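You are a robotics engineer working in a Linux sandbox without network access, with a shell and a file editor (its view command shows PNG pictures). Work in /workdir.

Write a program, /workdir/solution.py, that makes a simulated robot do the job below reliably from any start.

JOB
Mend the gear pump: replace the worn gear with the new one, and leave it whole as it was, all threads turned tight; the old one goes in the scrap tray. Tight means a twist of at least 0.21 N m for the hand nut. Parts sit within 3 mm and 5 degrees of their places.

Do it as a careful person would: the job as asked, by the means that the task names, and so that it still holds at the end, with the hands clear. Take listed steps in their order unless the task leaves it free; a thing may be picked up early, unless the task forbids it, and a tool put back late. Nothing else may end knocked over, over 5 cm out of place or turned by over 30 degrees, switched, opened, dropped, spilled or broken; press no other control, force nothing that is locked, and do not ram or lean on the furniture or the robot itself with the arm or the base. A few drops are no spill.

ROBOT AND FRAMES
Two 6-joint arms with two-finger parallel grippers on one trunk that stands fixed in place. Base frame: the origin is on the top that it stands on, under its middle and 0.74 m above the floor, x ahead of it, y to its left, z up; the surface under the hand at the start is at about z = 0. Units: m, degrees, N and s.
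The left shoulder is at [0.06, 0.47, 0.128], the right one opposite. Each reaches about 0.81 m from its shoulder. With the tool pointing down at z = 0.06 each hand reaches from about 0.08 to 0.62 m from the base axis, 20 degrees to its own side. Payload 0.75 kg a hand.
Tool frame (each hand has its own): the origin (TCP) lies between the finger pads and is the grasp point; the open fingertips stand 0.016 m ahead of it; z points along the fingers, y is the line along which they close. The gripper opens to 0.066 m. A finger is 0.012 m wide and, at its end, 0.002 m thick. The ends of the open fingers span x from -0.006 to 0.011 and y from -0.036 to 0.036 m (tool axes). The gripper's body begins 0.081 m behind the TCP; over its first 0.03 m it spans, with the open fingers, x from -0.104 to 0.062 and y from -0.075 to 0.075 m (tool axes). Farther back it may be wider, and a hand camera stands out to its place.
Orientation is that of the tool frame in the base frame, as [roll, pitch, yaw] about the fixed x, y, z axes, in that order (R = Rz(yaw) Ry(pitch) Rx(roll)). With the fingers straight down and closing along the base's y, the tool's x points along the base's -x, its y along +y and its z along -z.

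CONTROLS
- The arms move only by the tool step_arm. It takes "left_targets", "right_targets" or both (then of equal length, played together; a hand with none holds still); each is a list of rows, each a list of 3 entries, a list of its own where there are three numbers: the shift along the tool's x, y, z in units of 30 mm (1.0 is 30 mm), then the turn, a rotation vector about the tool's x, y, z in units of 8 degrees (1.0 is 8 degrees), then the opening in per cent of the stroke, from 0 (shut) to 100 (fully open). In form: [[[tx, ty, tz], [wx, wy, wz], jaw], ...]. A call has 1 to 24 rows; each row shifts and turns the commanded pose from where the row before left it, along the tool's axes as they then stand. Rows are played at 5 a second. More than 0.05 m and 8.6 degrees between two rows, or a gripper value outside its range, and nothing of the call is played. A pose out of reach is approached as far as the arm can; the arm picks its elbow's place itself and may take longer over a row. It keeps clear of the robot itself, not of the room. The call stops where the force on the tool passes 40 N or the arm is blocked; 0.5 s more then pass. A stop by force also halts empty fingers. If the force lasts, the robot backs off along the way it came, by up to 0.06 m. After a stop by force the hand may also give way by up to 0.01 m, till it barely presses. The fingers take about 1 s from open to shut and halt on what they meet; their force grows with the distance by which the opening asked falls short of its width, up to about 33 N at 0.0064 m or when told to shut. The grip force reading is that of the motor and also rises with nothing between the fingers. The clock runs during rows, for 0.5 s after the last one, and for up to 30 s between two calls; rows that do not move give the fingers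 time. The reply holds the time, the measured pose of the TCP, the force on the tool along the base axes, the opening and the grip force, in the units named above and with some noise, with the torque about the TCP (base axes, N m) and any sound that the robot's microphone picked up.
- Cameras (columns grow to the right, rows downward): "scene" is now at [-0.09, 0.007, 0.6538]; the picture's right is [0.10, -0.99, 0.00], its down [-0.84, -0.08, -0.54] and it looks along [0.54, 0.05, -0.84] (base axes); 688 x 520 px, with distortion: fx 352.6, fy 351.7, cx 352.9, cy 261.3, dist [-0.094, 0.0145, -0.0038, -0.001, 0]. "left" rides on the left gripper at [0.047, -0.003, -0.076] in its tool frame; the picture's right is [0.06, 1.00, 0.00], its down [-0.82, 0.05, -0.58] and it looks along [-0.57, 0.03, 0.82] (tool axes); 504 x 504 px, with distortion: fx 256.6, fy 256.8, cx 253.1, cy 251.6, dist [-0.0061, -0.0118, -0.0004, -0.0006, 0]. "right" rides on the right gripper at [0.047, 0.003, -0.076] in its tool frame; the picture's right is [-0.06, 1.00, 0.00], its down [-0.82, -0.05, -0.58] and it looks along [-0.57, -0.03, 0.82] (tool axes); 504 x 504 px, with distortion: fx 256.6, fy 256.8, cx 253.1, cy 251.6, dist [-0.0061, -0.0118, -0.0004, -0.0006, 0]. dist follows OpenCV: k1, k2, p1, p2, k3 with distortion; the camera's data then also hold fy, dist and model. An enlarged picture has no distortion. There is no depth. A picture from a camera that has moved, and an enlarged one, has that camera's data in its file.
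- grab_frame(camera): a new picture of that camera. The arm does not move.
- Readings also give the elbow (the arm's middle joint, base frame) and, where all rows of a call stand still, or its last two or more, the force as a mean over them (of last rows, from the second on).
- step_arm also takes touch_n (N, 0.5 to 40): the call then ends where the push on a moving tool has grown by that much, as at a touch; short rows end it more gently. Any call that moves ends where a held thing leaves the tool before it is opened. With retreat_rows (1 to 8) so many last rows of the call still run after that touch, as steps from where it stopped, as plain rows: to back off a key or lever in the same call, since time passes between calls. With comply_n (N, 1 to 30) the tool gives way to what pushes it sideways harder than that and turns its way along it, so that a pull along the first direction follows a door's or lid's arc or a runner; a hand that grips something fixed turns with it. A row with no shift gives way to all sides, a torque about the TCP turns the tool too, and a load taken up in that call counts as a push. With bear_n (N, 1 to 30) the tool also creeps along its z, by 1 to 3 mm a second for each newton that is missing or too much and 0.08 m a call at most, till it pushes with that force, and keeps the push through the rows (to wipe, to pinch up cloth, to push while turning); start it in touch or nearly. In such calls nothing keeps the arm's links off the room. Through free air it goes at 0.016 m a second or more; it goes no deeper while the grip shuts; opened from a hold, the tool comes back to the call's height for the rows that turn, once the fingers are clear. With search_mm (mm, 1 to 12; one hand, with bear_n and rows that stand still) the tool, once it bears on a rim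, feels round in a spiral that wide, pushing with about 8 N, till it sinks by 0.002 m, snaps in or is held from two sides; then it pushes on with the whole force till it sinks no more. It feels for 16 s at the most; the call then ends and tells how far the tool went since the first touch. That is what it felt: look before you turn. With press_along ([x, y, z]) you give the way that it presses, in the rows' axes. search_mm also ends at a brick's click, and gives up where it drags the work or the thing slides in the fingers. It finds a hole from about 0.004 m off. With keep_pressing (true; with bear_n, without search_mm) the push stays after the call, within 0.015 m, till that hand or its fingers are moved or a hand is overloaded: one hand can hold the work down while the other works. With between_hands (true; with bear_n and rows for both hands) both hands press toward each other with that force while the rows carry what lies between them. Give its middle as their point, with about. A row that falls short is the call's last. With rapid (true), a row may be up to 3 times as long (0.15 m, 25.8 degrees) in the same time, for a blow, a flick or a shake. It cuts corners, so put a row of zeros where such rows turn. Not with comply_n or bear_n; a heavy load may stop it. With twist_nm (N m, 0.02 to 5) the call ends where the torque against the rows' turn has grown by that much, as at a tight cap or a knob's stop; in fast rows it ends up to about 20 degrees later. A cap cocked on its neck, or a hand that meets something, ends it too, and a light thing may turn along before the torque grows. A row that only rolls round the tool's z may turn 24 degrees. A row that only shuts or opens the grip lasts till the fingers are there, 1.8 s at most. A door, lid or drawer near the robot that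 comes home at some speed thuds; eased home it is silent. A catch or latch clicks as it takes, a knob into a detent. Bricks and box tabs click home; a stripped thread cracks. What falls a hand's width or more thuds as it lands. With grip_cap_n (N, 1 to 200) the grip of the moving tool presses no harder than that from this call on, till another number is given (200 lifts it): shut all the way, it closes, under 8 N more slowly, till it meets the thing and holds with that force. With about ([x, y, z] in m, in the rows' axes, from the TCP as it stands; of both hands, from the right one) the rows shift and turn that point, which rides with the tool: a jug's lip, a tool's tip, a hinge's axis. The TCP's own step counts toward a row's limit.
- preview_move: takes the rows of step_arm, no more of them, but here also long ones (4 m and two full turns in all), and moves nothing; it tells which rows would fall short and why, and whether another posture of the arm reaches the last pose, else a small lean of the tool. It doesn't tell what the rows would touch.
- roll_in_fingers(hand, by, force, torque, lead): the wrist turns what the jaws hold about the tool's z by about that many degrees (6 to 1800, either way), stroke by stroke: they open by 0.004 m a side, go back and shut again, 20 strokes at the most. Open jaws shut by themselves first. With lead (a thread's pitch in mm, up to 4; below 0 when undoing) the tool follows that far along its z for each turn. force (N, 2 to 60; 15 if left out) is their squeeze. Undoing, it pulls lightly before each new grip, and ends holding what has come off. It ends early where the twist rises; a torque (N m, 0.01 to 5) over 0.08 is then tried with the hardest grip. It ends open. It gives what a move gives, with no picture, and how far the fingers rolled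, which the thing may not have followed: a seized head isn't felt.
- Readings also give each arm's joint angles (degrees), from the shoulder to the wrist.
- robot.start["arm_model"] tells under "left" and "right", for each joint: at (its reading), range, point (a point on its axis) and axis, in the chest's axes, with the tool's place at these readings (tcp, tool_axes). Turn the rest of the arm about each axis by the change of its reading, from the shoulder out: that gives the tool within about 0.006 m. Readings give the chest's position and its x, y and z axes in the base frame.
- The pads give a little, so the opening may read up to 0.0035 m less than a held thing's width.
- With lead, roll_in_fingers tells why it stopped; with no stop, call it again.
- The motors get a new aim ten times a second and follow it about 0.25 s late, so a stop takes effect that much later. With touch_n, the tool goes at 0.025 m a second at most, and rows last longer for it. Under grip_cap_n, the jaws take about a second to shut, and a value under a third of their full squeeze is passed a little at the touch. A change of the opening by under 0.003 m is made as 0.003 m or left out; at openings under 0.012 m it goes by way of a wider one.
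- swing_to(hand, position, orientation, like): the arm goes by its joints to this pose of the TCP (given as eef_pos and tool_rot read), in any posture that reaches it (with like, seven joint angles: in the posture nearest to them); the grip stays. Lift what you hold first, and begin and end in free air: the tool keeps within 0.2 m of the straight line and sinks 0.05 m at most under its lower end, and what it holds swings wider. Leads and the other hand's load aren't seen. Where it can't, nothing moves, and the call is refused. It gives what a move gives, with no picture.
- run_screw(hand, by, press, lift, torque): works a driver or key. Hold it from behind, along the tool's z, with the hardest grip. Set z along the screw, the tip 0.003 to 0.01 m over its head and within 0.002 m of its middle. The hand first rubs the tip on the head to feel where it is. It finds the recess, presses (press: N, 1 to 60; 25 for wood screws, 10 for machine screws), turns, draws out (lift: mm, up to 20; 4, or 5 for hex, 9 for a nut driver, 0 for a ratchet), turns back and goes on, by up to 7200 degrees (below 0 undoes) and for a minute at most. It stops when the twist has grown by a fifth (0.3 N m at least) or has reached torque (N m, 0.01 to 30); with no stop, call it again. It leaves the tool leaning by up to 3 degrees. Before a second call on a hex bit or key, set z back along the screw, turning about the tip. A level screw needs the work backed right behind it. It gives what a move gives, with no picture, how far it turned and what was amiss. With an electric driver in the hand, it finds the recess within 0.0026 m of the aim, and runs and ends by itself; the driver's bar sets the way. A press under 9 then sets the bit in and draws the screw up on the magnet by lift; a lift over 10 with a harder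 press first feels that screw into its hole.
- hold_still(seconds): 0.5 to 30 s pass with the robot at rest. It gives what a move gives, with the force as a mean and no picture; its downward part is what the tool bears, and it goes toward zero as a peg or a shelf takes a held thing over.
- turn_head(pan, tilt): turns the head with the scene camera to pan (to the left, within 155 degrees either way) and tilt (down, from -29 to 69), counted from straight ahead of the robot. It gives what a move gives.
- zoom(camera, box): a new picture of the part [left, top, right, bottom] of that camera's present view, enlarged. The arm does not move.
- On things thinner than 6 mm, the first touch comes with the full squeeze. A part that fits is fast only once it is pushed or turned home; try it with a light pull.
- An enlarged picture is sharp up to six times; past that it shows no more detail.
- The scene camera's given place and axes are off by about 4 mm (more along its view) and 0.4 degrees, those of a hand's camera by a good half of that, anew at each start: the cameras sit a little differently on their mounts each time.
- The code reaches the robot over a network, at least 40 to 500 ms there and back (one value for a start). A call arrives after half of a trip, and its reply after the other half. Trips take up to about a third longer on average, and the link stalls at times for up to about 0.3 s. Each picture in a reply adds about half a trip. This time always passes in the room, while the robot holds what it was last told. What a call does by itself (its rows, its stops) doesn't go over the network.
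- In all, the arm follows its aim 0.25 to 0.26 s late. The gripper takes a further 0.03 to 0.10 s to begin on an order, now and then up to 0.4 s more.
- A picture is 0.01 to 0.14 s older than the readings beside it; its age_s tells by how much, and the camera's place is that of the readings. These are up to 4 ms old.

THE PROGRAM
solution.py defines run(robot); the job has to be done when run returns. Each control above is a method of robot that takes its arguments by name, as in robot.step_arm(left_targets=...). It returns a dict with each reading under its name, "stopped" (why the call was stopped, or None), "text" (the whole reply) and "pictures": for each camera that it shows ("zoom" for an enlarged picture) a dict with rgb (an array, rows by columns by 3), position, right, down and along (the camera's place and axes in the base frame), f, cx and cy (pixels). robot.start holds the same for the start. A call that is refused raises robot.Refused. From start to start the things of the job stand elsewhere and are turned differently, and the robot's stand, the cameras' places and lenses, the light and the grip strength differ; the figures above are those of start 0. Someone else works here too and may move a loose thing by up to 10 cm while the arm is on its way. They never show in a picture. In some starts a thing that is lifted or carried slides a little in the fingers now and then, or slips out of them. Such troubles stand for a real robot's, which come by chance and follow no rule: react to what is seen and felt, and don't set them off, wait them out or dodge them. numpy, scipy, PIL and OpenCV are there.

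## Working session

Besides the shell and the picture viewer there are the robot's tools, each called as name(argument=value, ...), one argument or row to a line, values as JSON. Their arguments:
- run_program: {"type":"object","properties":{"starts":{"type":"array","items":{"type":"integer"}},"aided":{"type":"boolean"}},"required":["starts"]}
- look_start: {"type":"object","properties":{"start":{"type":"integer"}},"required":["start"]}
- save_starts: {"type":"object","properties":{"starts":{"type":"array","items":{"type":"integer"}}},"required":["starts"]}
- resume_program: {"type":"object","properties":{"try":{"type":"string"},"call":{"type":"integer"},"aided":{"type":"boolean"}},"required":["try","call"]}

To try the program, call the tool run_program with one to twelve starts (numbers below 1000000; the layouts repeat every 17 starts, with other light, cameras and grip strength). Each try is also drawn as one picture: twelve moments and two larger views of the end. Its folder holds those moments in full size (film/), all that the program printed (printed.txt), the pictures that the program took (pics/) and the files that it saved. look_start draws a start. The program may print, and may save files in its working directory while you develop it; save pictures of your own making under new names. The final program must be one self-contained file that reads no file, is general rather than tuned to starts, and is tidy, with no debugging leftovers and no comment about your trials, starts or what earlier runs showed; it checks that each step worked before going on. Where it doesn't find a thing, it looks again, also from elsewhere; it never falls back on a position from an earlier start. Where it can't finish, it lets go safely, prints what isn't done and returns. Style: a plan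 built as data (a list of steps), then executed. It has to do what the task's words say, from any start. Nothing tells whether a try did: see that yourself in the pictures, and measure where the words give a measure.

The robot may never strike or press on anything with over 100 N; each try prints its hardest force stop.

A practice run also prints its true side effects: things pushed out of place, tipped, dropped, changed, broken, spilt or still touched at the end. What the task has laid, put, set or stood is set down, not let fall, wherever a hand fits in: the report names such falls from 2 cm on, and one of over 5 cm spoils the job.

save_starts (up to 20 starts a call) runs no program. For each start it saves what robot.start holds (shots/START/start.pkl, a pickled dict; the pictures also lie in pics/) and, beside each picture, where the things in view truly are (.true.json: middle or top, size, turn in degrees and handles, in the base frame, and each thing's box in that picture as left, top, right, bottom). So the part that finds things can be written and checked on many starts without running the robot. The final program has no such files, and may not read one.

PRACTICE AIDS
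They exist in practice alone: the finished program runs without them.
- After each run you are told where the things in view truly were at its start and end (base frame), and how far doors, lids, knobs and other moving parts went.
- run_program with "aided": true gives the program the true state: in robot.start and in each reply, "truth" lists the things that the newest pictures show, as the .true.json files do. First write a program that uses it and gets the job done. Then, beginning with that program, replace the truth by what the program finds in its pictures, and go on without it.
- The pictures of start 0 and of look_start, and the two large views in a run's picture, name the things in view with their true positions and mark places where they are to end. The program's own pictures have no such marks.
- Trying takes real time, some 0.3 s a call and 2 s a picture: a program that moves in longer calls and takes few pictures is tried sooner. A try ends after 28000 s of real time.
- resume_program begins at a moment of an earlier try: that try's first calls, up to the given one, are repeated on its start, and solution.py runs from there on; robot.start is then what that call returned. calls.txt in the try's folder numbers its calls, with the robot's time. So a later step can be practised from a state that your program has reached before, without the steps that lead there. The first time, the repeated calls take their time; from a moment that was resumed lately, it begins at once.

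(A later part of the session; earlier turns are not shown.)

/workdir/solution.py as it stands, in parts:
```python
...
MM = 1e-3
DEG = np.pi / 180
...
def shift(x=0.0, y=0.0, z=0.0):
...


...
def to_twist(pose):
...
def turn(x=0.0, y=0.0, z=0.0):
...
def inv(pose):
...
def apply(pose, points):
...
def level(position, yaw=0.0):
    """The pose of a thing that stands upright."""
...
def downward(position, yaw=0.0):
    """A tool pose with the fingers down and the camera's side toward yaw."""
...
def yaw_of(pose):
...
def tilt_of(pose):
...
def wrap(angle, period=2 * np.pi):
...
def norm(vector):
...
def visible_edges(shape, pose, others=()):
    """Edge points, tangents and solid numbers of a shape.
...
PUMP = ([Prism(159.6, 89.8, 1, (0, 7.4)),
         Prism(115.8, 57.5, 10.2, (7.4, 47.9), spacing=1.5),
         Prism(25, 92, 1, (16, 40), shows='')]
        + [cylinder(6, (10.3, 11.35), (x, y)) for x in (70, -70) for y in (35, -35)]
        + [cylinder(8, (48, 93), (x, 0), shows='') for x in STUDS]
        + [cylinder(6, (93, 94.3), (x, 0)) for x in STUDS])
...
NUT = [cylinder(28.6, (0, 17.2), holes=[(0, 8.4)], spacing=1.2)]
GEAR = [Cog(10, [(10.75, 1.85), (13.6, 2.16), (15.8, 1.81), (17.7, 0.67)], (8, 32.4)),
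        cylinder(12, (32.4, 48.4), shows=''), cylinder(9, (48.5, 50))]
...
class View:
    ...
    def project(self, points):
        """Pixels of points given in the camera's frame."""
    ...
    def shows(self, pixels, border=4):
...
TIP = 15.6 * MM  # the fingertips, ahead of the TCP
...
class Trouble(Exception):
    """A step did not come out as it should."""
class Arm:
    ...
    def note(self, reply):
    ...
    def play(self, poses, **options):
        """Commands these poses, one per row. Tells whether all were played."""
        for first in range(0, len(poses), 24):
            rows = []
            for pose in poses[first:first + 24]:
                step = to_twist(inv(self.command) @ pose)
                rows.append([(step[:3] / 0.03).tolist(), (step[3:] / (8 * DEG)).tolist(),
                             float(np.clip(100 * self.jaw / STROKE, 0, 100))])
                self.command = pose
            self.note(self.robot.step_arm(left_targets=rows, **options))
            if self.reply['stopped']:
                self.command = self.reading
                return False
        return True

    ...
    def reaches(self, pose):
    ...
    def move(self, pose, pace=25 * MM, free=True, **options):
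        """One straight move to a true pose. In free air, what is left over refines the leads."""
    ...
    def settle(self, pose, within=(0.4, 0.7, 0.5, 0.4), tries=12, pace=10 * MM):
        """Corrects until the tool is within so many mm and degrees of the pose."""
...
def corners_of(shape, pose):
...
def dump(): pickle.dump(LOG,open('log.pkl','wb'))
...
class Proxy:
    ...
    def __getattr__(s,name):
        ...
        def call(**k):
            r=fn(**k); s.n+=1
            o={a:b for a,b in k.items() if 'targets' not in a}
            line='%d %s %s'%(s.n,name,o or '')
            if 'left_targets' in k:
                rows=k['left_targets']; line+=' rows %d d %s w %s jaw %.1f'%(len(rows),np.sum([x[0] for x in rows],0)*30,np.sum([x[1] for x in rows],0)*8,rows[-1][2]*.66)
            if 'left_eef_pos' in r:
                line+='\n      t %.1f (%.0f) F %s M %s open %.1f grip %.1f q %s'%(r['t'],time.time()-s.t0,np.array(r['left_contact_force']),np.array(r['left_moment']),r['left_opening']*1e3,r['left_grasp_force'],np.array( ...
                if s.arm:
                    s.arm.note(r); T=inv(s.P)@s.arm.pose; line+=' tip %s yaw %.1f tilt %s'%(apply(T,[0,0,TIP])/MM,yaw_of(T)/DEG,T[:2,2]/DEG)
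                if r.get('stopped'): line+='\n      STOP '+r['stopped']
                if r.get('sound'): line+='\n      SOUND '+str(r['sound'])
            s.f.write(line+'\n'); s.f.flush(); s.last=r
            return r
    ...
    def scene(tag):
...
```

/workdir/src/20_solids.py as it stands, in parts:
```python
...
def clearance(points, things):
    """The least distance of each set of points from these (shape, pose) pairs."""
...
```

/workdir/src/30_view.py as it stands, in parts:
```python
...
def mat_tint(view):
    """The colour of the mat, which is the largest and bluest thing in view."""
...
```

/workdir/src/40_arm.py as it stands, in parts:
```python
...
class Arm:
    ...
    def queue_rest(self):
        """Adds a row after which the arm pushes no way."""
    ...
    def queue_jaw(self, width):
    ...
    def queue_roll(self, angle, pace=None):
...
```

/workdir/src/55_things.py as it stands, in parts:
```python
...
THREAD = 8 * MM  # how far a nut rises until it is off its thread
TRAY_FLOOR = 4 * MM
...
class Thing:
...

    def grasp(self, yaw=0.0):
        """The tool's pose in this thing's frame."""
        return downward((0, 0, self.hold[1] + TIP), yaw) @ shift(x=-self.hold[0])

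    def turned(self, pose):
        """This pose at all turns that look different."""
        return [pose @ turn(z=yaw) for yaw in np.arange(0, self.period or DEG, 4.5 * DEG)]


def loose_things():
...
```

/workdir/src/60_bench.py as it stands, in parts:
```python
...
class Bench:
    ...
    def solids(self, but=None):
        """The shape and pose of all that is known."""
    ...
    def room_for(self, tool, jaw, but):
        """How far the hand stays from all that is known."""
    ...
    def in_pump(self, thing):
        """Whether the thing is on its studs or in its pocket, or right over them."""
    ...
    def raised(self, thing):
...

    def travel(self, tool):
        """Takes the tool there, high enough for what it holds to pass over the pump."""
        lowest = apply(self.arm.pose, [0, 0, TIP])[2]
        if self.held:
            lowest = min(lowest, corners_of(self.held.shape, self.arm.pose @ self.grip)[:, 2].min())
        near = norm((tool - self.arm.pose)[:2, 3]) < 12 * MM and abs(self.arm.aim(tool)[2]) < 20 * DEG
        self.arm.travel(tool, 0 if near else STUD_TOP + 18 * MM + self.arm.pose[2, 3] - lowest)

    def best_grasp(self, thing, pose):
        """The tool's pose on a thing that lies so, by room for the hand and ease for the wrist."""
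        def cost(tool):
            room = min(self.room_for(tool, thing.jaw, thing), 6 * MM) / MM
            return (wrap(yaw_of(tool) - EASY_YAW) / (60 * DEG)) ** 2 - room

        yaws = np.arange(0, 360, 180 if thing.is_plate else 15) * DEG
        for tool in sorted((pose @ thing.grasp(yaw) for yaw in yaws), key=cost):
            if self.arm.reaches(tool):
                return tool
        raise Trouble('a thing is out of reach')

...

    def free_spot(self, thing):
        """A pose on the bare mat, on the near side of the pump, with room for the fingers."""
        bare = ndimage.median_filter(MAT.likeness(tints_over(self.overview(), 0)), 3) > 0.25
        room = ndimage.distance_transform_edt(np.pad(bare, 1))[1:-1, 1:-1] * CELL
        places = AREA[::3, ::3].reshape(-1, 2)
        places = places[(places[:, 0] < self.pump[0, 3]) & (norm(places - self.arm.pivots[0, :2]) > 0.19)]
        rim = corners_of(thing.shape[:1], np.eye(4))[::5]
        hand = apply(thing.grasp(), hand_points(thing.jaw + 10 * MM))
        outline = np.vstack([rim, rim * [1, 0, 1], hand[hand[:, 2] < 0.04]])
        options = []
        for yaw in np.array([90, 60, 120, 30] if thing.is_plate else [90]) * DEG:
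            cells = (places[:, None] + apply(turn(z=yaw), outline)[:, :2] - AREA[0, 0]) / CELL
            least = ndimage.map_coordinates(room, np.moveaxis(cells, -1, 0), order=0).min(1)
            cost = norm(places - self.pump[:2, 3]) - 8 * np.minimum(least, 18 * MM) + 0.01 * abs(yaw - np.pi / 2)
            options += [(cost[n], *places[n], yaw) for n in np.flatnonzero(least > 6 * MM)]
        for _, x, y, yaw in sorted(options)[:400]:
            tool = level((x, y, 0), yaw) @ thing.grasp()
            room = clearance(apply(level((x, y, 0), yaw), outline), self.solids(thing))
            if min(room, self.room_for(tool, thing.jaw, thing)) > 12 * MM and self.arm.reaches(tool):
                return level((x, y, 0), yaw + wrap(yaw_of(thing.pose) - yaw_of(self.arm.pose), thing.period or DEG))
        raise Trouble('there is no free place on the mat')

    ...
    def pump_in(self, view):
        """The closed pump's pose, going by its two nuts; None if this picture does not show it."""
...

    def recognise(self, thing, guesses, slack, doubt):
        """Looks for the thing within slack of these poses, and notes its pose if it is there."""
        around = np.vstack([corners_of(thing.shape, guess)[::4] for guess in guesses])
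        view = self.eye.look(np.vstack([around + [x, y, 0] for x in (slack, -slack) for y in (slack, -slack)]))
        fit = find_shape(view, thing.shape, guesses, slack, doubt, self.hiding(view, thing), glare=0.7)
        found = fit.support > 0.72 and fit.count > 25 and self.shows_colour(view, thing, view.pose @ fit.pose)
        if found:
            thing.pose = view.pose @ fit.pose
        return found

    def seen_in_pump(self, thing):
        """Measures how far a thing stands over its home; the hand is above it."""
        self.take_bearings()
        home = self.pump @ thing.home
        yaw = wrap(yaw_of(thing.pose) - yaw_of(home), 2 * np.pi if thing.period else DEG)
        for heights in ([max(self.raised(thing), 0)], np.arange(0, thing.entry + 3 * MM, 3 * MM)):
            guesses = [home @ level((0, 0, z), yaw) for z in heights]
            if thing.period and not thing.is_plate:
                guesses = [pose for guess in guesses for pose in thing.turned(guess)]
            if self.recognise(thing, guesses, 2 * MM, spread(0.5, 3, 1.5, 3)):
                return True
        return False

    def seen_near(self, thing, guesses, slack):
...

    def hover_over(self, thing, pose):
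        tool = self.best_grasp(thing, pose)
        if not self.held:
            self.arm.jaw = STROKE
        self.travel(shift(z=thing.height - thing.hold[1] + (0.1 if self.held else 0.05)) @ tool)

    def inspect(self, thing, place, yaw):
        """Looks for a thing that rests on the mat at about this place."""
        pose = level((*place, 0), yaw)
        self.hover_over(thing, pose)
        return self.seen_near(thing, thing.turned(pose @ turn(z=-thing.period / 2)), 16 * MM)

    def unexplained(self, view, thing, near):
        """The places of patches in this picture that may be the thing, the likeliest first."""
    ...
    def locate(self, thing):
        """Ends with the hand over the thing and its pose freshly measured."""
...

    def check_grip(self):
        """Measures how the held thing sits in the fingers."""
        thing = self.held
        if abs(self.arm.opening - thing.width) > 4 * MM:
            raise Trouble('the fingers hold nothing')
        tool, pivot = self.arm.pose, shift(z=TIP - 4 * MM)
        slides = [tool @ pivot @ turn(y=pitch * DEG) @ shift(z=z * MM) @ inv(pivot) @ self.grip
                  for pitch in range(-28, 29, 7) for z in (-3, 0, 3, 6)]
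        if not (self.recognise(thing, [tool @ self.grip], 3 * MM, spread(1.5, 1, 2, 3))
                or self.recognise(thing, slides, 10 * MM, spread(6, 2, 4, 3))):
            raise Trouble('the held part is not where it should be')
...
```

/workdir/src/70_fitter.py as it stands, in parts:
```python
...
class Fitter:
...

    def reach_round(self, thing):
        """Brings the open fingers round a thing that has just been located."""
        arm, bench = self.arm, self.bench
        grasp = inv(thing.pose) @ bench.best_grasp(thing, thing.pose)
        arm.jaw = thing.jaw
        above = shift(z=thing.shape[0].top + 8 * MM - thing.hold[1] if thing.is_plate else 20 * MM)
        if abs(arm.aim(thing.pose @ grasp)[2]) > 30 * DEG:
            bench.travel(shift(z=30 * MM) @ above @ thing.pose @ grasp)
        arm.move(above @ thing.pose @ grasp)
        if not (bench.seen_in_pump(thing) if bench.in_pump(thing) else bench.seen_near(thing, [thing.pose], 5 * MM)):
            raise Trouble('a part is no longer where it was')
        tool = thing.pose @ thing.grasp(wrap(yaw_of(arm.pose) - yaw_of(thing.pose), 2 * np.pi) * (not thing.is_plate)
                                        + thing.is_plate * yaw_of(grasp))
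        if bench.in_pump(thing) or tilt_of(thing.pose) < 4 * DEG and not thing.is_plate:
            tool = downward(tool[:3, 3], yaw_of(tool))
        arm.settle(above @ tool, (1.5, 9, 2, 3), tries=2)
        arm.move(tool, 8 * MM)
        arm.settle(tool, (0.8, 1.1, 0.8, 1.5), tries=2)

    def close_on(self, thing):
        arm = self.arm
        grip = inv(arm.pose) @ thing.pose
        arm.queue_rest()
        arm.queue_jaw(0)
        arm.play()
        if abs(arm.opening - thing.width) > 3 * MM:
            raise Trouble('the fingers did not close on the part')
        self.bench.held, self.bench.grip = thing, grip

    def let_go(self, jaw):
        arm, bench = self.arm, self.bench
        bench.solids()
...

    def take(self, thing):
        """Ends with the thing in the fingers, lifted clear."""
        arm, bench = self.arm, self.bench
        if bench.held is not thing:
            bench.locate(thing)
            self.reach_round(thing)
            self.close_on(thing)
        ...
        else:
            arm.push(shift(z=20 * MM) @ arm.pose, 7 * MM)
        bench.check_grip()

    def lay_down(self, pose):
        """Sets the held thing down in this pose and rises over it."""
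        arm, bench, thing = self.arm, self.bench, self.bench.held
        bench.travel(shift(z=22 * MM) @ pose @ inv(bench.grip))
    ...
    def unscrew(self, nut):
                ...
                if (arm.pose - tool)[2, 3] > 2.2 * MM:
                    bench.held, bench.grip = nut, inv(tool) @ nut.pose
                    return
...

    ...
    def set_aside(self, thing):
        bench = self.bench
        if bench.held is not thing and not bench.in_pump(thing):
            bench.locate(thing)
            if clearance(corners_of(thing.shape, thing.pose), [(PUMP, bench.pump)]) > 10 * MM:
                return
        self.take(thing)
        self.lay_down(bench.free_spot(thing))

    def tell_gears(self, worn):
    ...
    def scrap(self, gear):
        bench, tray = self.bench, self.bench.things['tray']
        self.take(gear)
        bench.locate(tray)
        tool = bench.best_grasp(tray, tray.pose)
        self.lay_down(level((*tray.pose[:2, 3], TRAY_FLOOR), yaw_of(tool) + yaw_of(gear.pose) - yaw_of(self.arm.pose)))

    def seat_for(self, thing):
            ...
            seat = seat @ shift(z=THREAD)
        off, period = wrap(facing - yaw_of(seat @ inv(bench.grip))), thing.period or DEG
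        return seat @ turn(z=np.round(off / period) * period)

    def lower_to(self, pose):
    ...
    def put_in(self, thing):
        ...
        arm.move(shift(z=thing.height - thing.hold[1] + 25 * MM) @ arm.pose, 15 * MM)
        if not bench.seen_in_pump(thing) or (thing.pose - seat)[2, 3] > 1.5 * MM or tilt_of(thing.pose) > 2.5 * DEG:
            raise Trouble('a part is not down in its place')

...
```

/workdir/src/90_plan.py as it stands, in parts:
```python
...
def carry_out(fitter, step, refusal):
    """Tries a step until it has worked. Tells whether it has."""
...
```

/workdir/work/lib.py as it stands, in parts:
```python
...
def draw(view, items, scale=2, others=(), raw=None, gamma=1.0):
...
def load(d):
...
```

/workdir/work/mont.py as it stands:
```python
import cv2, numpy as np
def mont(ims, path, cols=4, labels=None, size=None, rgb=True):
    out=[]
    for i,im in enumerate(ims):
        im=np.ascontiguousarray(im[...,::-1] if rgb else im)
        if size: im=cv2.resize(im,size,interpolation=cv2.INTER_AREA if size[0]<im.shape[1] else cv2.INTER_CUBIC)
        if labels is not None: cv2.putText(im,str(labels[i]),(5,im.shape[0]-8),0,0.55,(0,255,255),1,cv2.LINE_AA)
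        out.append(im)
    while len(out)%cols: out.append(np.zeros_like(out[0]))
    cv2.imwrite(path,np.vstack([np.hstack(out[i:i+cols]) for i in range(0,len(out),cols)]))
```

```bash
cd /workdir; df -h . | tail -1; du -sh runs; ls runs/012_start3/pics | head -8; cat runs/012_start3/pics/$(ls runs/012_start3/pics | grep json | sed -n 5p); echo; head -12 runs/012_start3/calls.txt; sed -n 1,30p runs/012_start3/calls.log; tail -25 runs/012_start3/printed.txt; python3 - <<'E'
import pickle
s=pickle.load(open('/workdir/shots/3/start.pkl','rb'))
print(s.keys())
import json
print(open('/workdir/shots/3/pics/000_scene.true.json').read()[:1800])
E
```

```text
/dev/vda        252G  1.9G   80G   3% /
400M	runs
000_left.json
000_left.png
000_right.json
000_right.png
000_scene.json
000_scene.png
003_zoom.json
003_zoom.png
{"position": [0.2107, 0.27, 0.2345], "right": [-0.0564, 0.9984, -0.0027], "down": [0.8129, 0.0476, 0.5804], "along": [0.5796, 0.0305, -0.8143], "f": 256.6, "cx": 253.1, "cy": 251.6, "fy": 256.8, "dist": [-0.0061, -0.0118, -0.0004, -0.0006, 0], "model": "radial", "age_s": 0.023}
1 2.4 s step_arm
2 4.3 s step_arm
3 4.5 s zoom
4 4.8 s grab_frame
5 5.3 s zoom
6 7.0 s step_arm
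7 8.2 s step_arm
8 8.4 s zoom
9 9.8 s step_arm
10 10.7 s step_arm
11 11.9 s step_arm
12 13.6 s step_arm
1 step_arm  rows 9 d [-14.05 -68.11 172.63] w [-0.01 -0.08 -0.1 ] jaw 66.0
      t 2.4 (4) F [ 1.3 -0.3  6.9] M [ 0.28  0.14 -0.02] open 66.0 grip 0.0 q [ 44.6 -14.1 110.4   0.1  83.8  44.4]
2 step_arm  rows 6 d [ 0.37  0.51 40.18] w [-0.05 -0.13 -0.01] jaw 66.0
      t 4.3 (8) F [ 1.4 -0.8  7.4] M [0.18 0.35 0.  ] open 66.0 grip 0.0 q [ 45.  -13.3 117.6  -0.2  75.3  44.9]
3 zoom {'camera': 'left', 'box': [39, 54, 464, 479]}
4 grab_frame {'camera': 'left'}
5 zoom {'camera': 'left', 'box': [123, 22, 363, 262]}
6 step_arm  rows 4 d [0. 0. 0.] w [ 0.   -0.   90.37] jaw 35.0
      t 7.0 (16) F [-2.7  3.9  0.2] M [ 0.06  0.01 -0.04] open 35.0 grip 0.0 q [ 45.  -12.7 117.8  -0.2  75.3 -45. ] tip [  5.72   0.66 141.27] yaw 0.7 tilt [1.15 2.33]
7 step_arm  rows 3 d [43.56  0.59 22.73] w [-3.49 -1.63  0.58] jaw 35.0
      t 8.2 (18) F [ 8.1 -8.9  3.1] M [0.22 0.24 0.05] open 35.0 grip 0.0 q [ 39.  -18.1 127.7  -1.3  67.7 -51.6] tip [ 45.55  -1.16 116.4 ] yaw -0.3 tilt [-0.01 -0.55]
8 zoom {'camera': 'left', 'box': [117, 74, 381, 339]}
9 step_arm  rows 3 d [-1.19 -3.86 24.01] w [ 1.28  0.81 -0.12] jaw 35.0
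      t 9.8 (22) F [ 1.5 -0.7  6.9] M [0.11 0.34 0.02] open 35.0 grip 0.0 q [ 39.1 -16.9 130.5  -1.2  63.7 -51.5] tip [44.83 -0.09 97.09] yaw -0.1 tilt [-0.22 -0.24]
10 step_arm  rows 1 d [ 1.44  2.55 -3.52] w [-0.19  0.    0.  ] jaw 35.0
      t 10.7 (24) F [-3.4  0.2 -3.4] M [-0.27 -0.26  0.09] open 35.0 grip 0.1 q [ 38.9 -16.9 130.5  -1.2  63.9 -51.7] tip [46.36  0.2  96.72] yaw -0.1 tilt [-0.04 -0.04]
11 step_arm  rows 3 d [-0.25 -2.69 16.44] w [ 0.3   0.11 -0.04] jaw 35.0
      t 11.9 (26) F [ 1.8 -0.1  6.7] M [0.15 0.3  0.01] open 35.0 grip 0.0 q [ 38.9 -15.5 132.1  -1.2  61.1 -51.6] tip [46.27 -0.05 83.43] yaw -0.0 tilt [-0.01  0.04]
12 step_arm  rows 5 d [0. 0. 0.] w [  0.    0.  113.4] jaw 35.0
      t 13.6 (30) F [ 0.4 -0.3  4.6] M [ 0.19  0.21 -0.02] open 35.0 grip 0.0 q [  38.9  -15.3  132.2   -1.    61.  -164.3] tip [46.    0.54 82.06] yaw -112.6 tilt [0.1  0.33]
13 step_arm  rows 1 d [ 3.14  0.1  -9.92] w [-0.33  1.7  -0.75] jaw 35.0
      t 14.5 (31) F [ 3.6 -2.8 -6.2] M [-0.28 -0.19  0.  ] open 35.0 grip 0.1 q [  38.9  -16.   132.2   -1.2   61.1 -164.2] tip [46.46  0.18 85.03] yaw -112.6 tilt [-0.15 -0.32]
14 step_arm  rows 2 d [0. 0. 0.] w [0. 0. 0.] jaw 0.0
      t 15.7 (40) F [ 3.7 -3.9 -2.7] M [-0.03 -0.05  0.02] open 28.4 grip 32.6 q [  38.9  -16.   132.2   -1.2   61.1 -164. ] tip [46.23  0.19 85.33] yaw -112.4 tilt [-0.24 -0.28]
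15 step_arm  rows 15 d [0. 0. 0.] w [   0.    0. -329.] jaw 0.0
      t 19.4 (57) F [-0.5 -3.4 -0.9] M [ 0.18 -0.24 -0.11] open 28.4 grip 33.1 q [ 38.9 -16.1 132.   -1.1  61.3 163.9] tip [46.57  0.2  86.87] yaw -144.5 tilt [-0.17 -0.48]
16 step_arm  rows 2 d [0. 0. 0.] w [0. 0. 0.] jaw 35.0
      t 20.7 (60) F [ 5.9 -4.3 -0.6] M [ 0.23  0.27 -0.04] open 35.3 grip 0.1 q [ 38.9 -16.1 132.   -1.1  61.3 164.6] tip [46.46  0.07 86.96] yaw -143.9 tilt [-0.22 -0.55]
17 step_arm  rows 15 d [0. 0. 0.] w [  0.    0.  329.6] jaw 35.0
      t 24.3 (67) F [ 2.8 -0.3 -2.2] M [-0.04  0.05  0.05] open 35.3 grip 0.0 q [  38.9  -16.1  131.9   -1.2   61.3 -163.7] tip [46.14 -0.36 86.81] yaw -112.1 tilt [-0.26 -0.38]
   TRUTH worn gear [0.26, 0.256, 0.04] -72.0 0 [0.015, 0.065] [0.036, 0.034, 0.05]
bear open 0.9 305 [-0.65  0.91  0.3   0.01  0.46  0.03] tip [-0.45 30.78 93.62]
   TRUTH drive gear [0.26, 0.287, 0.04] -90.0 0 [0.015, 0.065] [0.036, 0.034, 0.05]
   TRUTH new gear [0.355, 0.317, 0.025] 89.0 0 [0.0, 0.05] [0.036, 0.034, 0.05]
   TRUTH worn gear [0.26, 0.256, 0.04] -72.0 0 [0.015, 0.065] [0.036, 0.034, 0.05]
bear open 0.96 447 [ 0.3  -0.08  0.01  0.01 -0.02  0.02] tip [  0.16  -1.91 105.39]
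   TRUTH drive gear [0.26, 0.287, 0.04] -90.0 0 [0.015, 0.065] [0.036, 0.034, 0.05]
   TRUTH new gear [0.355, 0.317, 0.025] 89.0 0 [0.0, 0.05] [0.036, 0.034, 0.05]
   TRUTH worn gear [0.26, 0.256, 0.04] -72.0 0 [0.015, 0.065] [0.036, 0.034, 0.05]
bear open 0.97 347 [-0.35 -0.87 -0.33  0.18  0.1   0.03] tip [  0.54   0.21 105.41]
   TRUTH drive gear [0.26, 0.287, 0.04] -90.0 0 [0.015, 0.065] [0.036, 0.034, 0.05]
   TRUTH new gear [0.355, 0.317, 0.025] 89.0 0 [0.0, 0.05] [0.036, 0.034, 0.05]
   TRUTH worn gear [0.26, 0.256, 0.04] -72.0 0 [0.015, 0.065] [0.036, 0.034, 0.05]
bear open 0.91 418 [-0.75 -0.56  1.75  0.8   0.05 -0.02] tip [ 51.79   1.42 102.79]
   TRUTH drive gear [0.26, 0.287, 0.04] -90.0 0 [0.015, 0.065] [0.036, 0.034, 0.05]
   TRUTH new gear [0.355, 0.317, 0.025] 89.0 0 [0.0, 0.05] [0.036, 0.034, 0.05]
   TRUTH worn gear [0.26, 0.256, 0.04] -72.0 0 [0.015, 0.065] [0.036, 0.034, 0.05]
   TRUTH drive gear [0.26, 0.287, 0.04] -90.0 0 [0.015, 0.065] [0.036, 0.034, 0.05]
   TRUTH new gear [0.355, 0.317, 0.025] 89.0 0 [0.0, 0.05] [0.036, 0.034, 0.05]
   TRUTH wear plate [0.15, 0.155, 0.004] -90.0 0 [0.0, 0.008] [0.114, 0.048, 0.008]
   TRUTH bearing plate [0.072, 0.226, 0.005] -90.0 0 [0.0, 0.01] [0.114, 0.051, 0.01]
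   TRUTH pump cover [0.151, 0.283, 0.011] -90.0 0 [0.0, 0.021] [0.114, 0.054, 0.021]
   TRUTH hand nut [0.332, 0.395, 0.009] -165.0 0 [0.0, 0.017] [0.03, 0.03, 0.017]
   TRUTH hand nut [0.332, 0.457, 0.009] -145.0 0 [0.0, 0.017] [0.03, 0.03, 0.017]
   TRUTH worn gear [0.26, 0.256, 0.04] -72.0 0 [0.015, 0.065] [0.036, 0.034, 0.05]
dict_keys(['stopped', 'text', 't', 'left_eef_pos', 'left_tool_rot', 'left_contact_force', 'left_moment', 'left_opening', 'left_grasp_force', 'left_joint angles', 'left_elbow', 'right_eef_pos', 'right_tool_rot', 'right_contact_force', 'right_moment', 'right_opening', 'right_grasp_force', 'right_joint angles', 'right_elbow', 'chest position', 'chest axes', 'head pan, tilt', 'pictures', 'arm_model'])
{"time_s": 0.0, "things": [{"name": "new gear", "centre": [0.355, 0.317, 0.025], "size": [0.036, 0.034, 0.05], "yaw": 89.0, "tilt": 0, "foot_top_z": [0.0, 0.05], "box": [341, 166, 358, 188]}, {"name": "wear plate", "centre": [0.26, 0.272, 0.052], "size": [0.114, 0.048, 0.008], "yaw": -90.0, "tilt": 0, "foot_top_z": [0.048, 0.056], "box": [313, 208, 376, 234]}, {"name": "bearing plate", "centre": [0.26, 0.272, 0.061], "size": [0.114, 0.051, 0.01], "yaw": -90.0, "tilt": 0, "foot_top_z": [0.056, 0.066], "box": [312, 205, 377, 232]}, {"name": "pump cover", "centre": [0.26, 0.272, 0.077], "size": [0.114, 0.054, 0.021], "yaw": -90.0, "tilt": 0, "foot_top_z": [0.066, 0.087], "box": [311, 183, 377, 229]}, {"name": "hand nut", "centre": [0.26, 0.318, 0.084], "size": [0.03, 0.03, 0.017], "yaw": -90.0, "tilt": 0, "foot_top_z": [0.075, 0.092], "box": [313, 181, 330, 198]}, {"name": "hand nut", "centre": [0.26, 0.226, 0.084], "size": [0.03, 0.03, 0.017], "yaw": -90.0, "tilt": 0, "foot_top_z": [0.075, 0.092], "box": [358, 201, 375, 219]}, {"name": "scrap tray", "top":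 [0.357, 0.085, 0.004], "size": [0.124, 0.104], "yaw": -101.0}, {"name": "stirrer gland", "centre": [0.262, -0.669, 0.077], "size": [0.026, 0.026, 0.046], "yaw": -90.0, "tilt": 0, "foot_top_z": [0.054, 0.1]}, {"name": "stem thermometer", "centre": [0.2, -0.669, 0.049], "size": [0.034, 0.034, 0.09], "yaw": -90.0, "tilt": 0, "foot_top_z": [0.004, 0.094]}, {"name": "leaflet", "centre": [0.539, -0.308, 0.133], "size": [0.42, 0.193, 0.265], "yaw": -90.0, "tilt": 0, "foot_top_z": [0.0, 0.265], "box": [553, 76, 719, 318]}, {"name": "leaflet", "centre": [0.556, 0.274, 0.133], "size": [0.42, 0.193, 0.265], "yaw": -93.0, "tilt": 0, "foot_top_z": [0.0, 0.265], "box": [311, -26, 560, 202]}]}
```

```bash
cd /workdir; python3 - <<'E'
import re
def sub(path, old, new):
    s=open(path).read(); assert s.count(old)==1,(path,old,s.count(old)); open(path,'w').write(s.replace(old,new))
sub('src/55_things.py','''    def grasp(self, yaw=0.0):
        """The tool's pose in this thing's frame."""
        return downward((0, 0, self.hold[1] + TIP), yaw) @ shift(x=-self.hold[0])

    def turned(self, pose):
        """This pose at all turns that look different."""
        return [pose @ turn(z=yaw) for yaw in np.arange(0, self.period or DEG, 4.5 * DEG)]
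''','''    def facing(self, pose, yaw):
        """Of the poses that look just like this one, that which is turned nearest to yaw."""
        off = wrap(yaw - yaw_of(pose))
        return pose @ turn(z=np.round(off / self.period) * self.period if self.period else off)

    def grasp(self, pose, yaw):
        """The tool's pose on this thing as it stands so, with the camera's side toward about yaw."""
        if self.is_plate:
            yaw = yaw_of(self.facing(pose, yaw))
        return downward(apply(pose, [0, 0, self.hold[1]]), yaw) @ shift(x=-self.hold[0], z=-TIP)

    def turned(self, pose):
        """This pose at all turns that look different."""
        return [pose @ turn(z=yaw - self.period / 2) for yaw in np.arange(0, self.period or DEG, 4.5 * DEG)]
''')
sub('src/60_bench.py','''        yaws = np.arange(0, 360, 180 if thing.is_plate else 15) * DEG
        for tool in sorted((pose @ thing.grasp(yaw) for yaw in yaws), key=cost):
''','''        for tool in sorted((thing.grasp(pose, yaw) for yaw in np.arange(0, 360, 15) * DEG), key=cost):
''')
sub('src/60_bench.py','''apply(thing.grasp(), hand_points''','''apply(thing.grasp(np.eye(4), 0), hand_points''')
sub('src/60_bench.py','''            tool = level((x, y, 0), yaw) @ thing.grasp()
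            room = clearance(apply(level((x, y, 0), yaw), outline), self.solids(thing))
            if min(room, self.room_for(tool, thing.jaw, thing)) > 12 * MM and self.arm.reaches(tool):
                return level((x, y, 0), yaw + wrap(yaw_of(thing.pose) - yaw_of(self.arm.pose), thing.period or DEG))
''','''            spot = level((x, y, 0), yaw)
            tool = thing.grasp(spot, yaw)
            room = min(clearance(apply(spot, outline), self.solids(thing)), self.room_for(tool, thing.jaw, thing))
            if room > 12 * MM and self.arm.reaches(tool):
                return spot
''')
sub('src/60_bench.py','''        yaw = wrap(yaw_of(thing.pose) - yaw_of(home), 2 * np.pi if thing.period else DEG)
        for heights in ([max(self.raised(thing), 0)], np.arange(0, thing.entry + 3 * MM, 3 * MM)):
            guesses = [home @ level((0, 0, z), yaw) for z in heights]
            if thing.period and not thing.is_plate:
''','''        for heights in ([max(self.raised(thing), 0)], np.arange(0, thing.entry + 3 * MM, 3 * MM)):
            guesses = [shift(z=z) @ home for z in heights]
            if thing.shape is GEAR:
''')
sub('src/60_bench.py','''thing.turned(pose @ turn(z=-thing.period / 2))''','''thing.turned(pose)''')
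sub('src/60_bench.py','''    def travel(self, tool):''','''    def is_seated(self, thing):
        """Whether the thing rests in its place; a nut, on its thread."""
        return (self.in_pump(thing) and tilt_of(thing.pose) < 3 * DEG
                and self.raised(thing) < 1.5 * MM + THREAD * (thing.shape is NUT))

    def is_aside(self, thing):
        return clearance(corners_of(thing.shape, thing.pose), [(PUMP, self.pump)]) > 5 * MM

    def is_in_tray(self, thing):
        tray = self.things['tray']
        return tray.pose is not None and (np.abs((inv(tray.pose) @ thing.pose)[:2, 3]) < tray.shape[0].core).all()

    def travel(self, tool):''')

s=open('src/70_fitter.py').read()
a=s.index('    def reach_round'); b=s.index('    def let_go')
s=s[:a]+'''    def reach_round(self, thing):
        """Brings the open fingers round a thing that has just been located."""
        arm, bench = self.arm, self.bench
        tool = bench.best_grasp(thing, thing.pose)
        above = shift(z=thing.shape[0].top + 8 * MM - thing.hold[1] if thing.is_plate else 20 * MM)
        arm.jaw = thing.jaw
        if abs(arm.aim(tool)[2]) > 30 * DEG:
            bench.travel(shift(z=30 * MM) @ above @ tool)
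        arm.move(above @ tool)
        if not bench.seen_again(thing):
            raise Trouble('a part is no longer where it was')
        tool = thing.grasp(thing.pose, yaw_of(tool))
        arm.settle(above @ tool, (1.5, 9, 2, 3), tries=2)
        arm.move(tool, 8 * MM)
        arm.settle(tool, (0.8, 1.1, 0.8, 1.5), tries=2)

    def close_on(self, thing):
        arm = self.arm
        grip = inv(arm.pose) @ thing.facing(thing.pose, yaw_of(arm.pose))
        arm.queue_rest()
        arm.queue_jaw(0)
        arm.play()
        if abs(arm.opening - thing.width) > 3 * MM:
            raise Trouble('the fingers did not close on the part')
        self.bench.held, self.bench.grip = thing, grip

'''+s[b:]
open('src/70_fitter.py','w').write(s)
sub('src/70_fitter.py','''    def take(self, thing):
        """Ends with the thing in the fingers, lifted clear."""
        arm, bench = self.arm, self.bench
        if bench.held is not thing:
            bench.locate(thing)
''','''    def take(self, thing, unless):
        """Lifts the thing clear, unless it already lies as it should. Tells whether it is held."""
        arm, bench = self.arm, self.bench
        if bench.held is not thing:
            bench.locate(thing)
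            if unless(thing):
                return False
''')
sub('src/70_fitter.py','''7 * MM)
        bench.check_grip()

    def lay_down''','''7 * MM)
        bench.check_grip()
        return True

    def lay_down''')
sub('src/70_fitter.py','''bench.held, bench.grip = nut, inv(tool) @ nut.pose''','''bench.held, bench.grip = nut, inv(tool) @ nut.facing(nut.pose, yaw_of(tool))''')
sub('src/70_fitter.py','''        bench = self.bench
        if bench.held is not thing and not bench.in_pump(thing):
            bench.locate(thing)
            if clearance(corners_of(thing.shape, thing.pose), [(PUMP, bench.pump)]) > 10 * MM:
                return
        self.take(thing)
        self.lay_down(bench.free_spot(thing))
''','''        if self.take(thing, unless=self.bench.is_aside):
            self.lay_down(self.bench.free_spot(thing))
''')
sub('src/70_fitter.py','''        self.take(gear)
        bench.locate(tray)
        tool = bench.best_grasp(tray, tray.pose)
        self.lay_down(level((*tray.pose[:2, 3], TRAY_FLOOR), yaw_of(tool) + yaw_of(gear.pose) - yaw_of(self.arm.pose)))
''','''        if self.take(gear, unless=bench.is_in_tray):
            bench.locate(tray)
            self.lay_down(level((*tray.pose[:2, 3], TRAY_FLOOR), yaw_of(self.arm.pose)))
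''')
sub('src/70_fitter.py','''        off, period = wrap(facing - yaw_of(seat @ inv(bench.grip))), thing.period or DEG
        return seat @ turn(z=np.round(off / period) * period)
''','''        return thing.facing(seat, facing)
''')
sub('src/70_fitter.py','''        self.take(thing)
        home = bench.pump @ thing.home
''','''        if not self.take(thing, unless=bench.is_seated):
            return
        home = bench.pump @ thing.home
''')
sub('src/70_fitter.py','''        if not bench.seen_in_pump(thing) or (thing.pose - seat)[2, 3] > 1.5 * MM or tilt_of(thing.pose) > 2.5 * DEG:
''','''        if not (bench.seen_in_pump(thing) and bench.is_seated(thing)):
''')
sub('src/60_bench.py','''    def hover_over''','''    def seen_again(self, thing):
        return self.seen_in_pump(thing) if self.in_pump(thing) else self.seen_near(thing, [thing.pose], 5 * MM)

    def hover_over''')
E
cat > work/dev.py <<'E'


# ============================ development wrapper ============================
import pickle, os, time, glob, json, traceback
np.set_printoptions(precision=2, suppress=True, linewidth=170)
def tw(T):
    t=to_twist(T); return np.r_[t[:3]/MM,t[3:]/DEG]
class G: fitter=None; robot=None; f=None; nfit=0; true0=None; t0=time.time(); tag=''; truth=[]
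def log(*a):
    G.f.write(' '.join(str(x) for x in a)+'\n'); G.f.flush()
def PP():
    p=G.fitter and G.fitter.bench.pump
    return np.eye(4) if p is None or p is False else p
def show_pose(T):
    T=inv(PP())@T; return '%s yaw %.1f tilt %s'%(T[:3,3]/MM,yaw_of(T)/DEG,T[:2,2]/DEG)
def true_lines(*names):
    for t in G.truth:
        if any(n in t['name'] for n in names) and G.true0 is not None:
            c=np.array(t.get('centre',t.get('top')))-[*G.true0,0]
            if norm(c)<.45: log('        TRUE',t['name'],np.array([c[1],-c[0],c[2]])/MM,'yaw',t['yaw']-90,'tilt',t.get('tilt'),t.get('foot_top_z'))
class Proxy:
    def __init__(s,robot): s.r=robot; s.start=robot.start; s.Refused=robot.Refused; s.n=0; s.last=robot.start; s.t=robot.start.get('t')
    def __getattr__(s,name):
        fn=getattr(s.r,name)
        def call(**k):
            r=fn(**k); s.n+=1; s.last=r; s.t=r.get('t',s.t)
            if r.get('truth'): G.truth=r['truth']
            o={a:b for a,b in k.items() if 'targets' not in a}
            line='%d %s %s'%(s.n,name,o or '')
            if 'left_targets' in k:
                rows=k['left_targets']; line+=' rows %d d %s w %s jaw %.1f'%(len(rows),np.sum([x[0] for x in rows],0)*30,np.sum([x[1] for x in rows],0)*8,rows[-1][2]*.66)
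            if 'left_eef_pos' in r:
                line+='\n      t %.1f (%.0f) F %s M %s open %.1f grip %.1f q5 %.1f'%(r['t'],time.time()-G.t0,np.array(r['left_contact_force']),np.array(r['left_moment']),r['left_opening']*1e3,r['left_grasp_force'],r['left_joint angles'][6])
                if G.fitter:
                    arm=G.fitter.arm; old=dict(arm.__dict__); arm.note(r); line+=' tip '+show_pose(arm.pose@shift(z=TIP)); arm.__dict__.update(old)
                if r.get('stopped'): line+='\n      STOP '+r['stopped']
                if r.get('sound'): line+='\n      SOUND '+str(r['sound'])
            log(line)
            return r
        return call
_fit_edges=fit_edges
def fit_edges(view,shape,guess,doubt,others=(),**o):
    fit=_fit_edges(view,shape,guess,doubt,others,**o); G.nfit+=1
    name=next((k for k,v in globals().items() if v is shape and k.isupper()),'other')
    log('    fit %d %s sup %.2f n %d %s  off %s'%(G.nfit,name,fit.support,fit.count,show_pose(view.pose@fit.pose),tw(inv(guess)@fit.pose)))
    im=((view.rgb/255)**.8*255).astype(np.uint8)
    for pose,col in ((guess,(255,0,255)),(fit.pose,(0,255,0))):
        p=visible_edges(shape,pose,others)[0]; px=view.project(apply(pose,p))
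        for u in px[view.shows(px)][::1 if col[1] else 3]: cv2.circle(im,tuple(int(x) for x in np.rint(u*16)),12,col,-1,cv2.LINE_AA,4)
    cv2.putText(im,'%d %s %.2f c%d'%(G.nfit,name,fit.support,G.robot.n),(4,18),0,.6,(255,255,0),2)
    cv2.imwrite('fit_%04d.jpg'%G.nfit,im[...,::-1],[1,88])
    d={k:v for k,v in view.__dict__.items() if k not in('rgb','blocked')}
    G.fits.append(dict(n=G.nfit,call=G.robot.n,name=name,view=d,blocked=cv2.imencode('.png',view.blocked)[1],guess=guess,doubt=doubt,options=o,pose=fit.pose,pump=PP(),truth=G.truth,
        others=[(next((k for k,v in globals().items() if v is s and k.isupper()),None),p) for s,p in others]))
    return fit
G.fits=[]
_recognise=Bench.recognise
def recognise(self,thing,*a):
    found=_recognise(self,thing,*a); name=next(k for k,v in self.things.items() if v is thing)
    log('    recognise',name,found); true_lines(name.split()[-1] if 'nut' in name else name); return found
Bench.recognise=recognise
def traced(cls,*names):
    for name in names:
        def make(fn,name):
            def call(self,*a,**k):
                log('  >',name); return fn(self,*a,**k)
            return call
        setattr(cls,name,make(getattr(cls,name),name))
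traced(Fitter,*[n for n in Fitter.__dict__ if n[0]!='_' and not any(s[1] is getattr(Fitter,n) for s in PLAN)]); traced(Bench,'locate','inspect','check_grip','free_spot','travel')
def print(*a):
    import builtins; builtins.print(*a); log('PRINT',*a)
def save_state(fitter,number):
    b=fitter.bench; cut=lambda o,*k:{a:v for a,v in o.__dict__.items() if a not in k}
    state=dict(number=number,t=G.robot.t,call=G.robot.n,start=G.start,true0=G.true0,arm=cut(fitter.arm,'robot','reply'),eye=cut(b.eye,'robot','arm','lens'),lens=b.eye.lens.__dict__,
        bench=cut(b,'robot','arm','eye','things','held','scene'),scene=b.scene.__dict__,held=next((k for k,v in b.things.items() if v is b.held),None),things={k:(v.home,v.pose) for k,v in b.things.items()})
    for k in('lens','scene'): state[k]=dict(state[k],rgb=state[k]['rgb'].astype(np.uint8)[:1,:1],blocked=state[k]['blocked'].shape)
    pickle.dump(state,open('ckpt_%02d.pkl'%number,'wb'))
def load_state(robot):
    states=[pickle.load(open(f,'rb')) for f in sorted(glob.glob('/workdir/runs/*_start%d*/ckpt_*.pkl'%G.start))]
    s=min(states[::-1],key=lambda s:abs(s['t']-robot.start['t'])+50*norm(s['arm']['reading'][:3,3]-robot.start['left_eef_pos']))
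    print('resuming at step',s['number'],'t',s['t'],robot.start['t'])
    def new(cls,d): o=cls.__new__(cls); o.__dict__.update(d); return o
    view=lambda d:new(View,dict(d,blocked=np.zeros(d['blocked'],np.uint8)))
    arm=new(Arm,dict(s['arm'],robot=robot)); arm.note(robot.start)
    b=new(Bench,dict(s['bench'],robot=robot,arm=arm,things=loose_things(),scene=view(s['scene']),eye=new(HandCamera,dict(s['eye'],robot=robot,arm=arm,lens=view(s['lens'])))))
    for k,(home,pose) in s['things'].items(): b.things[k].home,b.things[k].pose=home,pose
    b.held=b.things.get(s['held']); G.true0=s['true0']; robot.n=s['call']
    return new(Fitter,dict(arm=arm,bench=b)),s['number']
def steps(fitter,first,last):
    for number in range(first,min(last,len(PLAN))):
        log('=====',number,PLAN[number][0]); ok=carry_out(fitter,PLAN[number],G.robot.Refused)
        print('step',number,PLAN[number][0],'ok' if ok else 'FAILED','call',G.robot.n,'t',G.robot.t,'real %.0f'%(time.time()-G.t0))
        if not ok: return False
        if 'left_eef_pos' not in G.robot.last: G.robot.hold_still(seconds=.5)
        save_state(fitter,number+1); print('   checkpoint',number+1,'at call',G.robot.n)
        pickle.dump(G.fits,open('fits.pkl','wb'))
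    return True
def run(robot):
    G.f=open('calls.log','a'); G.start=int(os.getcwd().split('_start')[-1].split('_')[0]); G.robot=robot=Proxy(robot); G.t0=time.time()
    for t in robot.start.get('truth',[]):
        if t['name']=='pump cover': G.true0=t['centre'][:2]
    try:
        fitter,first=load_state(robot) if robot.start['t']>1 else (Fitter(robot),0)
        G.fitter=fitter; job(fitter,first)
    except Exception: print(traceback.format_exc())
    finally: pickle.dump(G.fits,open('fits.pkl','wb'))
E
cat > mk <<'E'
#!/bin/bash
# mk [job] : build solution.py (with a job: wrapped for development)
cd /workdir
if [ -z "$1" ]; then cat src/*.py > solution.py; else cat src/*.py work/dev.py work/$1.py > solution.py; fi
python3 -m py_compile solution.py && wc -l solution.py
E
cat > work/j1.py <<'E'
ATTEMPTS=2
def job(fitter,first):
    if not steps(fitter,0,1): return
    arm,bench=fitter.arm,fitter.bench
    if G.start==3:
        nut=bench.things['left nut']; bench.locate(nut); fitter.reach_round(nut)
        arm.queue_roll(arm.angles[5]-100*DEG); arm.play()
        arm.settle(downward((*nut.pose[:2,3],nut.pose[2,3]+nut.hold[1]+TIP),yaw_of(arm.pose)),(1,1.5,1,8),2)
        fitter.close_on(nut)
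        for k in range(12): arm.queue_roll(-1.5*DEG); arm.play()
        arm.queue_roll(-90*DEG); arm.play()
        arm.queue_roll(150*DEG,10*DEG); arm.play(twist_nm=.35); print(arm.reply['text'])
        G.robot.hold_still(seconds=.5)
        for k in range(14): arm.queue_roll(2*DEG); arm.play(twist_nm=4)
        print(arm.reply['text'])
        arm.queue_roll(40*DEG,5*DEG); arm.play(twist_nm=4); print(arm.reply['text'])
        fitter.let_go(nut.jaw); arm.move(shift(z=.04)@arm.pose); bench.seen_in_pump(nut)
    else:
        for name in ('new gear','tray'):
            bench.locate(bench.things[name]); print(name,bench.things[name].pose[:3,3],yaw_of(bench.things[name].pose)/DEG)
        gear=bench.things['new gear']; old=gear.pose
        fitter.take(gear,lambda t:False); fitter.lay_down(bench.free_spot(gear))
        fitter.take(gear,lambda t:False); fitter.lay_down(level((*bench.things['tray'].pose[:2,3],TRAY_FLOOR),np.pi/2))
E
./mk j1; pip list 2>/dev/null | grep -i -E "flake|lint|pycode"
```

```text
1527 solution.py
```

```bash
cd /workdir; cat > work/t20.py <<'E'
from lib import *
import time
class R:
    def __init__(s,k): s.start=pickle.load(open(f'/workdir/shots/{k}/start.pkl','rb'))
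ims=[]
for k in [0,1,2,4,5,6,7,8]:
    L=load(f'/workdir/runs/013_start{k}'); V={e['tag']:e for e in L}
    r=R(k); arm=Arm(r); b=Bench(r,arm); b.scene.mat=mat_tint(b.scene)
    tr={t['name']:t for t in V['start']['truth']}
    v=V['scene0']['view']; v.mat=b.scene.mat
    t0=time.time(); P=b.pump_in(v); print(k,'pump',None if P is None else (P[:2,3]-tr['pump cover']['centre'][:2])/MM, None if P is None else yaw_of(P)/DEG,'%.1fs'%(time.time()-t0))
    b.pump=P
    for th in b.things.values(): th.pose=None if th.home is None else P@th.home
    for n,tn in (('new gear','new gear'),('tray','scrap tray')):
        t0=time.time(); pl=b.unexplained(v,b.things[n],P[:2,3]); t=tr.get(tn); print('  ',n,[(p-t.get('centre',t.get('top'))[:2])/MM for p in pl] if t else pl,'%.1fs'%(time.time()-t0))
    v1=V['scene1']['view']; v1.mat=b.scene.mat; b.overview=lambda:v1
    items=[]
    for n in ('left nut','right nut','cover','bearing plate','wear plate'):
        t0=time.time()
        try: th=b.things[n]; th.pose=b.free_spot(th); items.append((th.shape,inv(v1.pose)@th.pose)); print('     ',n,th.pose[:2,3],yaw_of(th.pose)/DEG,'%.1fs'%(time.time()-t0))
        except Trouble as e: print(n,e)
    ims.append(draw(v1,items,1))
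mont(ims,'work/a.png',3,[str(i) for i in range(8)],(560,423))
E
python3 work/t20.py
```

```text
0 pump [ 6.01 -2.1 ] 90.11318529726056 1.3s
   new gear [array([ 4., -5.]), array([ 76., 295.])] 0.0s
   tray [array([-2., -7.])] 0.0s
      left nut [0.17 0.22] 89.99999999999999 0.0s
      right nut [0.13 0.27] 89.99999999999999 0.1s
      cover [0.11 0.18] 89.99999999999999 0.3s
bearing plate there is no free place on the mat
wear plate there is no free place on the mat
1 pump [-4.78  4.65] 90.18504490502387 0.4s
   new gear [array([-5.,  6.]), array([118., -75.]), array([136., -42.]), array([136.,  75.]), array([ 100., -189.]), array([-134.,  312.])] 0.0s
   tray [array([-13.,   0.])] 0.0s
      left nut [0.15 0.28] 89.99999999999999 0.0s
      right nut [0.16 0.23] 89.99999999999999 0.0s
      cover [0.08 0.25] 89.99999999999999 0.4s
bearing plate there is no free place on the mat
wear plate there is no free place on the mat
2 pump [-2.4   7.63] 90.49614494249886 0.6s
   new gear [array([-3.,  9.]), array([ 138., -102.]), array([ 111., -231.]), array([ 129., -225.]), array([-126.,  213.])] 0.0s
   tray [array([-10.,   7.])] 0.0s
      left nut [0.16 0.2 ] 89.99999999999999 0.0s
      right nut [0.16 0.27] 89.99999999999999 0.0s
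      cover [0.1  0.23] 89.99999999999999 0.5s
bearing plate there is no free place on the mat
wear plate there is no free place on the mat
4 pump [-1.7   4.82] 89.53315169556778 0.7s
   new gear [array([-2.,  5.]), array([ 160., -133.]), array([ 184., -283.]), array([-89., 149.]), array([-146.,  149.]), array([ 190., -253.]), array([ 40., 149.]), array([ -2., 149.])] 0.0s
   tray [array([-9.,  7.])] 0.0s
      left nut [0.16 0.29] 89.99999999999999 0.0s
      right nut [0.16 0.25] 89.99999999999999 0.0s
      cover [0.09 0.28] 59.99999999999999 0.3s
bearing plate there is no free place on the mat
wear plate there is no free place on the mat
5 pump [ 0.15 -0.65] 90.12888392069796 0.4s
   new gear [array([ 4., -2.]), array([163., 106.]), array([175., 139.]), array([166., -23.]), array([-80., 349.]), array([145., 238.])] 0.0s
   tray [array([-8., -1.])] 0.0s
      left nut [0.16 0.27] 89.99999999999999 0.0s
      right nut [0.16 0.22] 89.99999999999999 0.0s
      cover [0.11 0.19] 89.99999999999999 0.5s
bearing plate there is no free place on the mat
wear plate there is no free place on the mat
6 pump [ 8.31 -2.11] 89.86975920159233 0.4s
   new gear [array([ 8., -3.]), array([119., 114.]), array([ 95., 231.]), array([110., -36.]), array([-100.,  387.])] 0.0s
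   tray [array([-1., -6.])] 0.0s
      left nut [0.17 0.29] 89.99999999999999 0.0s
      right nut [0.17 0.24] 89.99999999999999 0.0s
      cover [0.12 0.2 ] 89.99999999999999 0.3s
bearing plate there is no free place on the mat
wear plate there is no free place on the mat
7 pump [-4.24 -2.94] 90.19170184839217 0.7s
   new gear [array([-7., -6.]), array([ 350., -177.]), array([ 350., -210.]), array([296., -63.]), array([ 62., 198.])] 0.0s
   tray [array([-11.,  -6.])] 0.0s
      left nut [0.16 0.23] 89.99999999999999 0.0s
      right nut [0.15 0.28] 89.99999999999999 0.0s
      cover [0.08 0.25] 89.99999999999999 0.2s
bearing plate there is no free place on the mat
wear plate there is no free place on the mat
8 pump [ 0.44 -1.1 ] 90.09979995893801 0.2s
   new gear [array([ 0., -1.]), array([168.,  -7.]), array([ 168., -130.]), array([ 159., -163.]), array([-132.,  212.]), array([ 120., -280.])] 0.0s
   tray [array([-6., -1.])] 0.0s
      left nut [0.16 0.27] 89.99999999999999 0.0s
      right nut [0.16 0.22] 89.99999999999999 0.0s
      cover [0.09 0.27] 59.99999999999999 0.3s
bearing plate there is no free place on the mat
wear plate there is no free place on the mat
```

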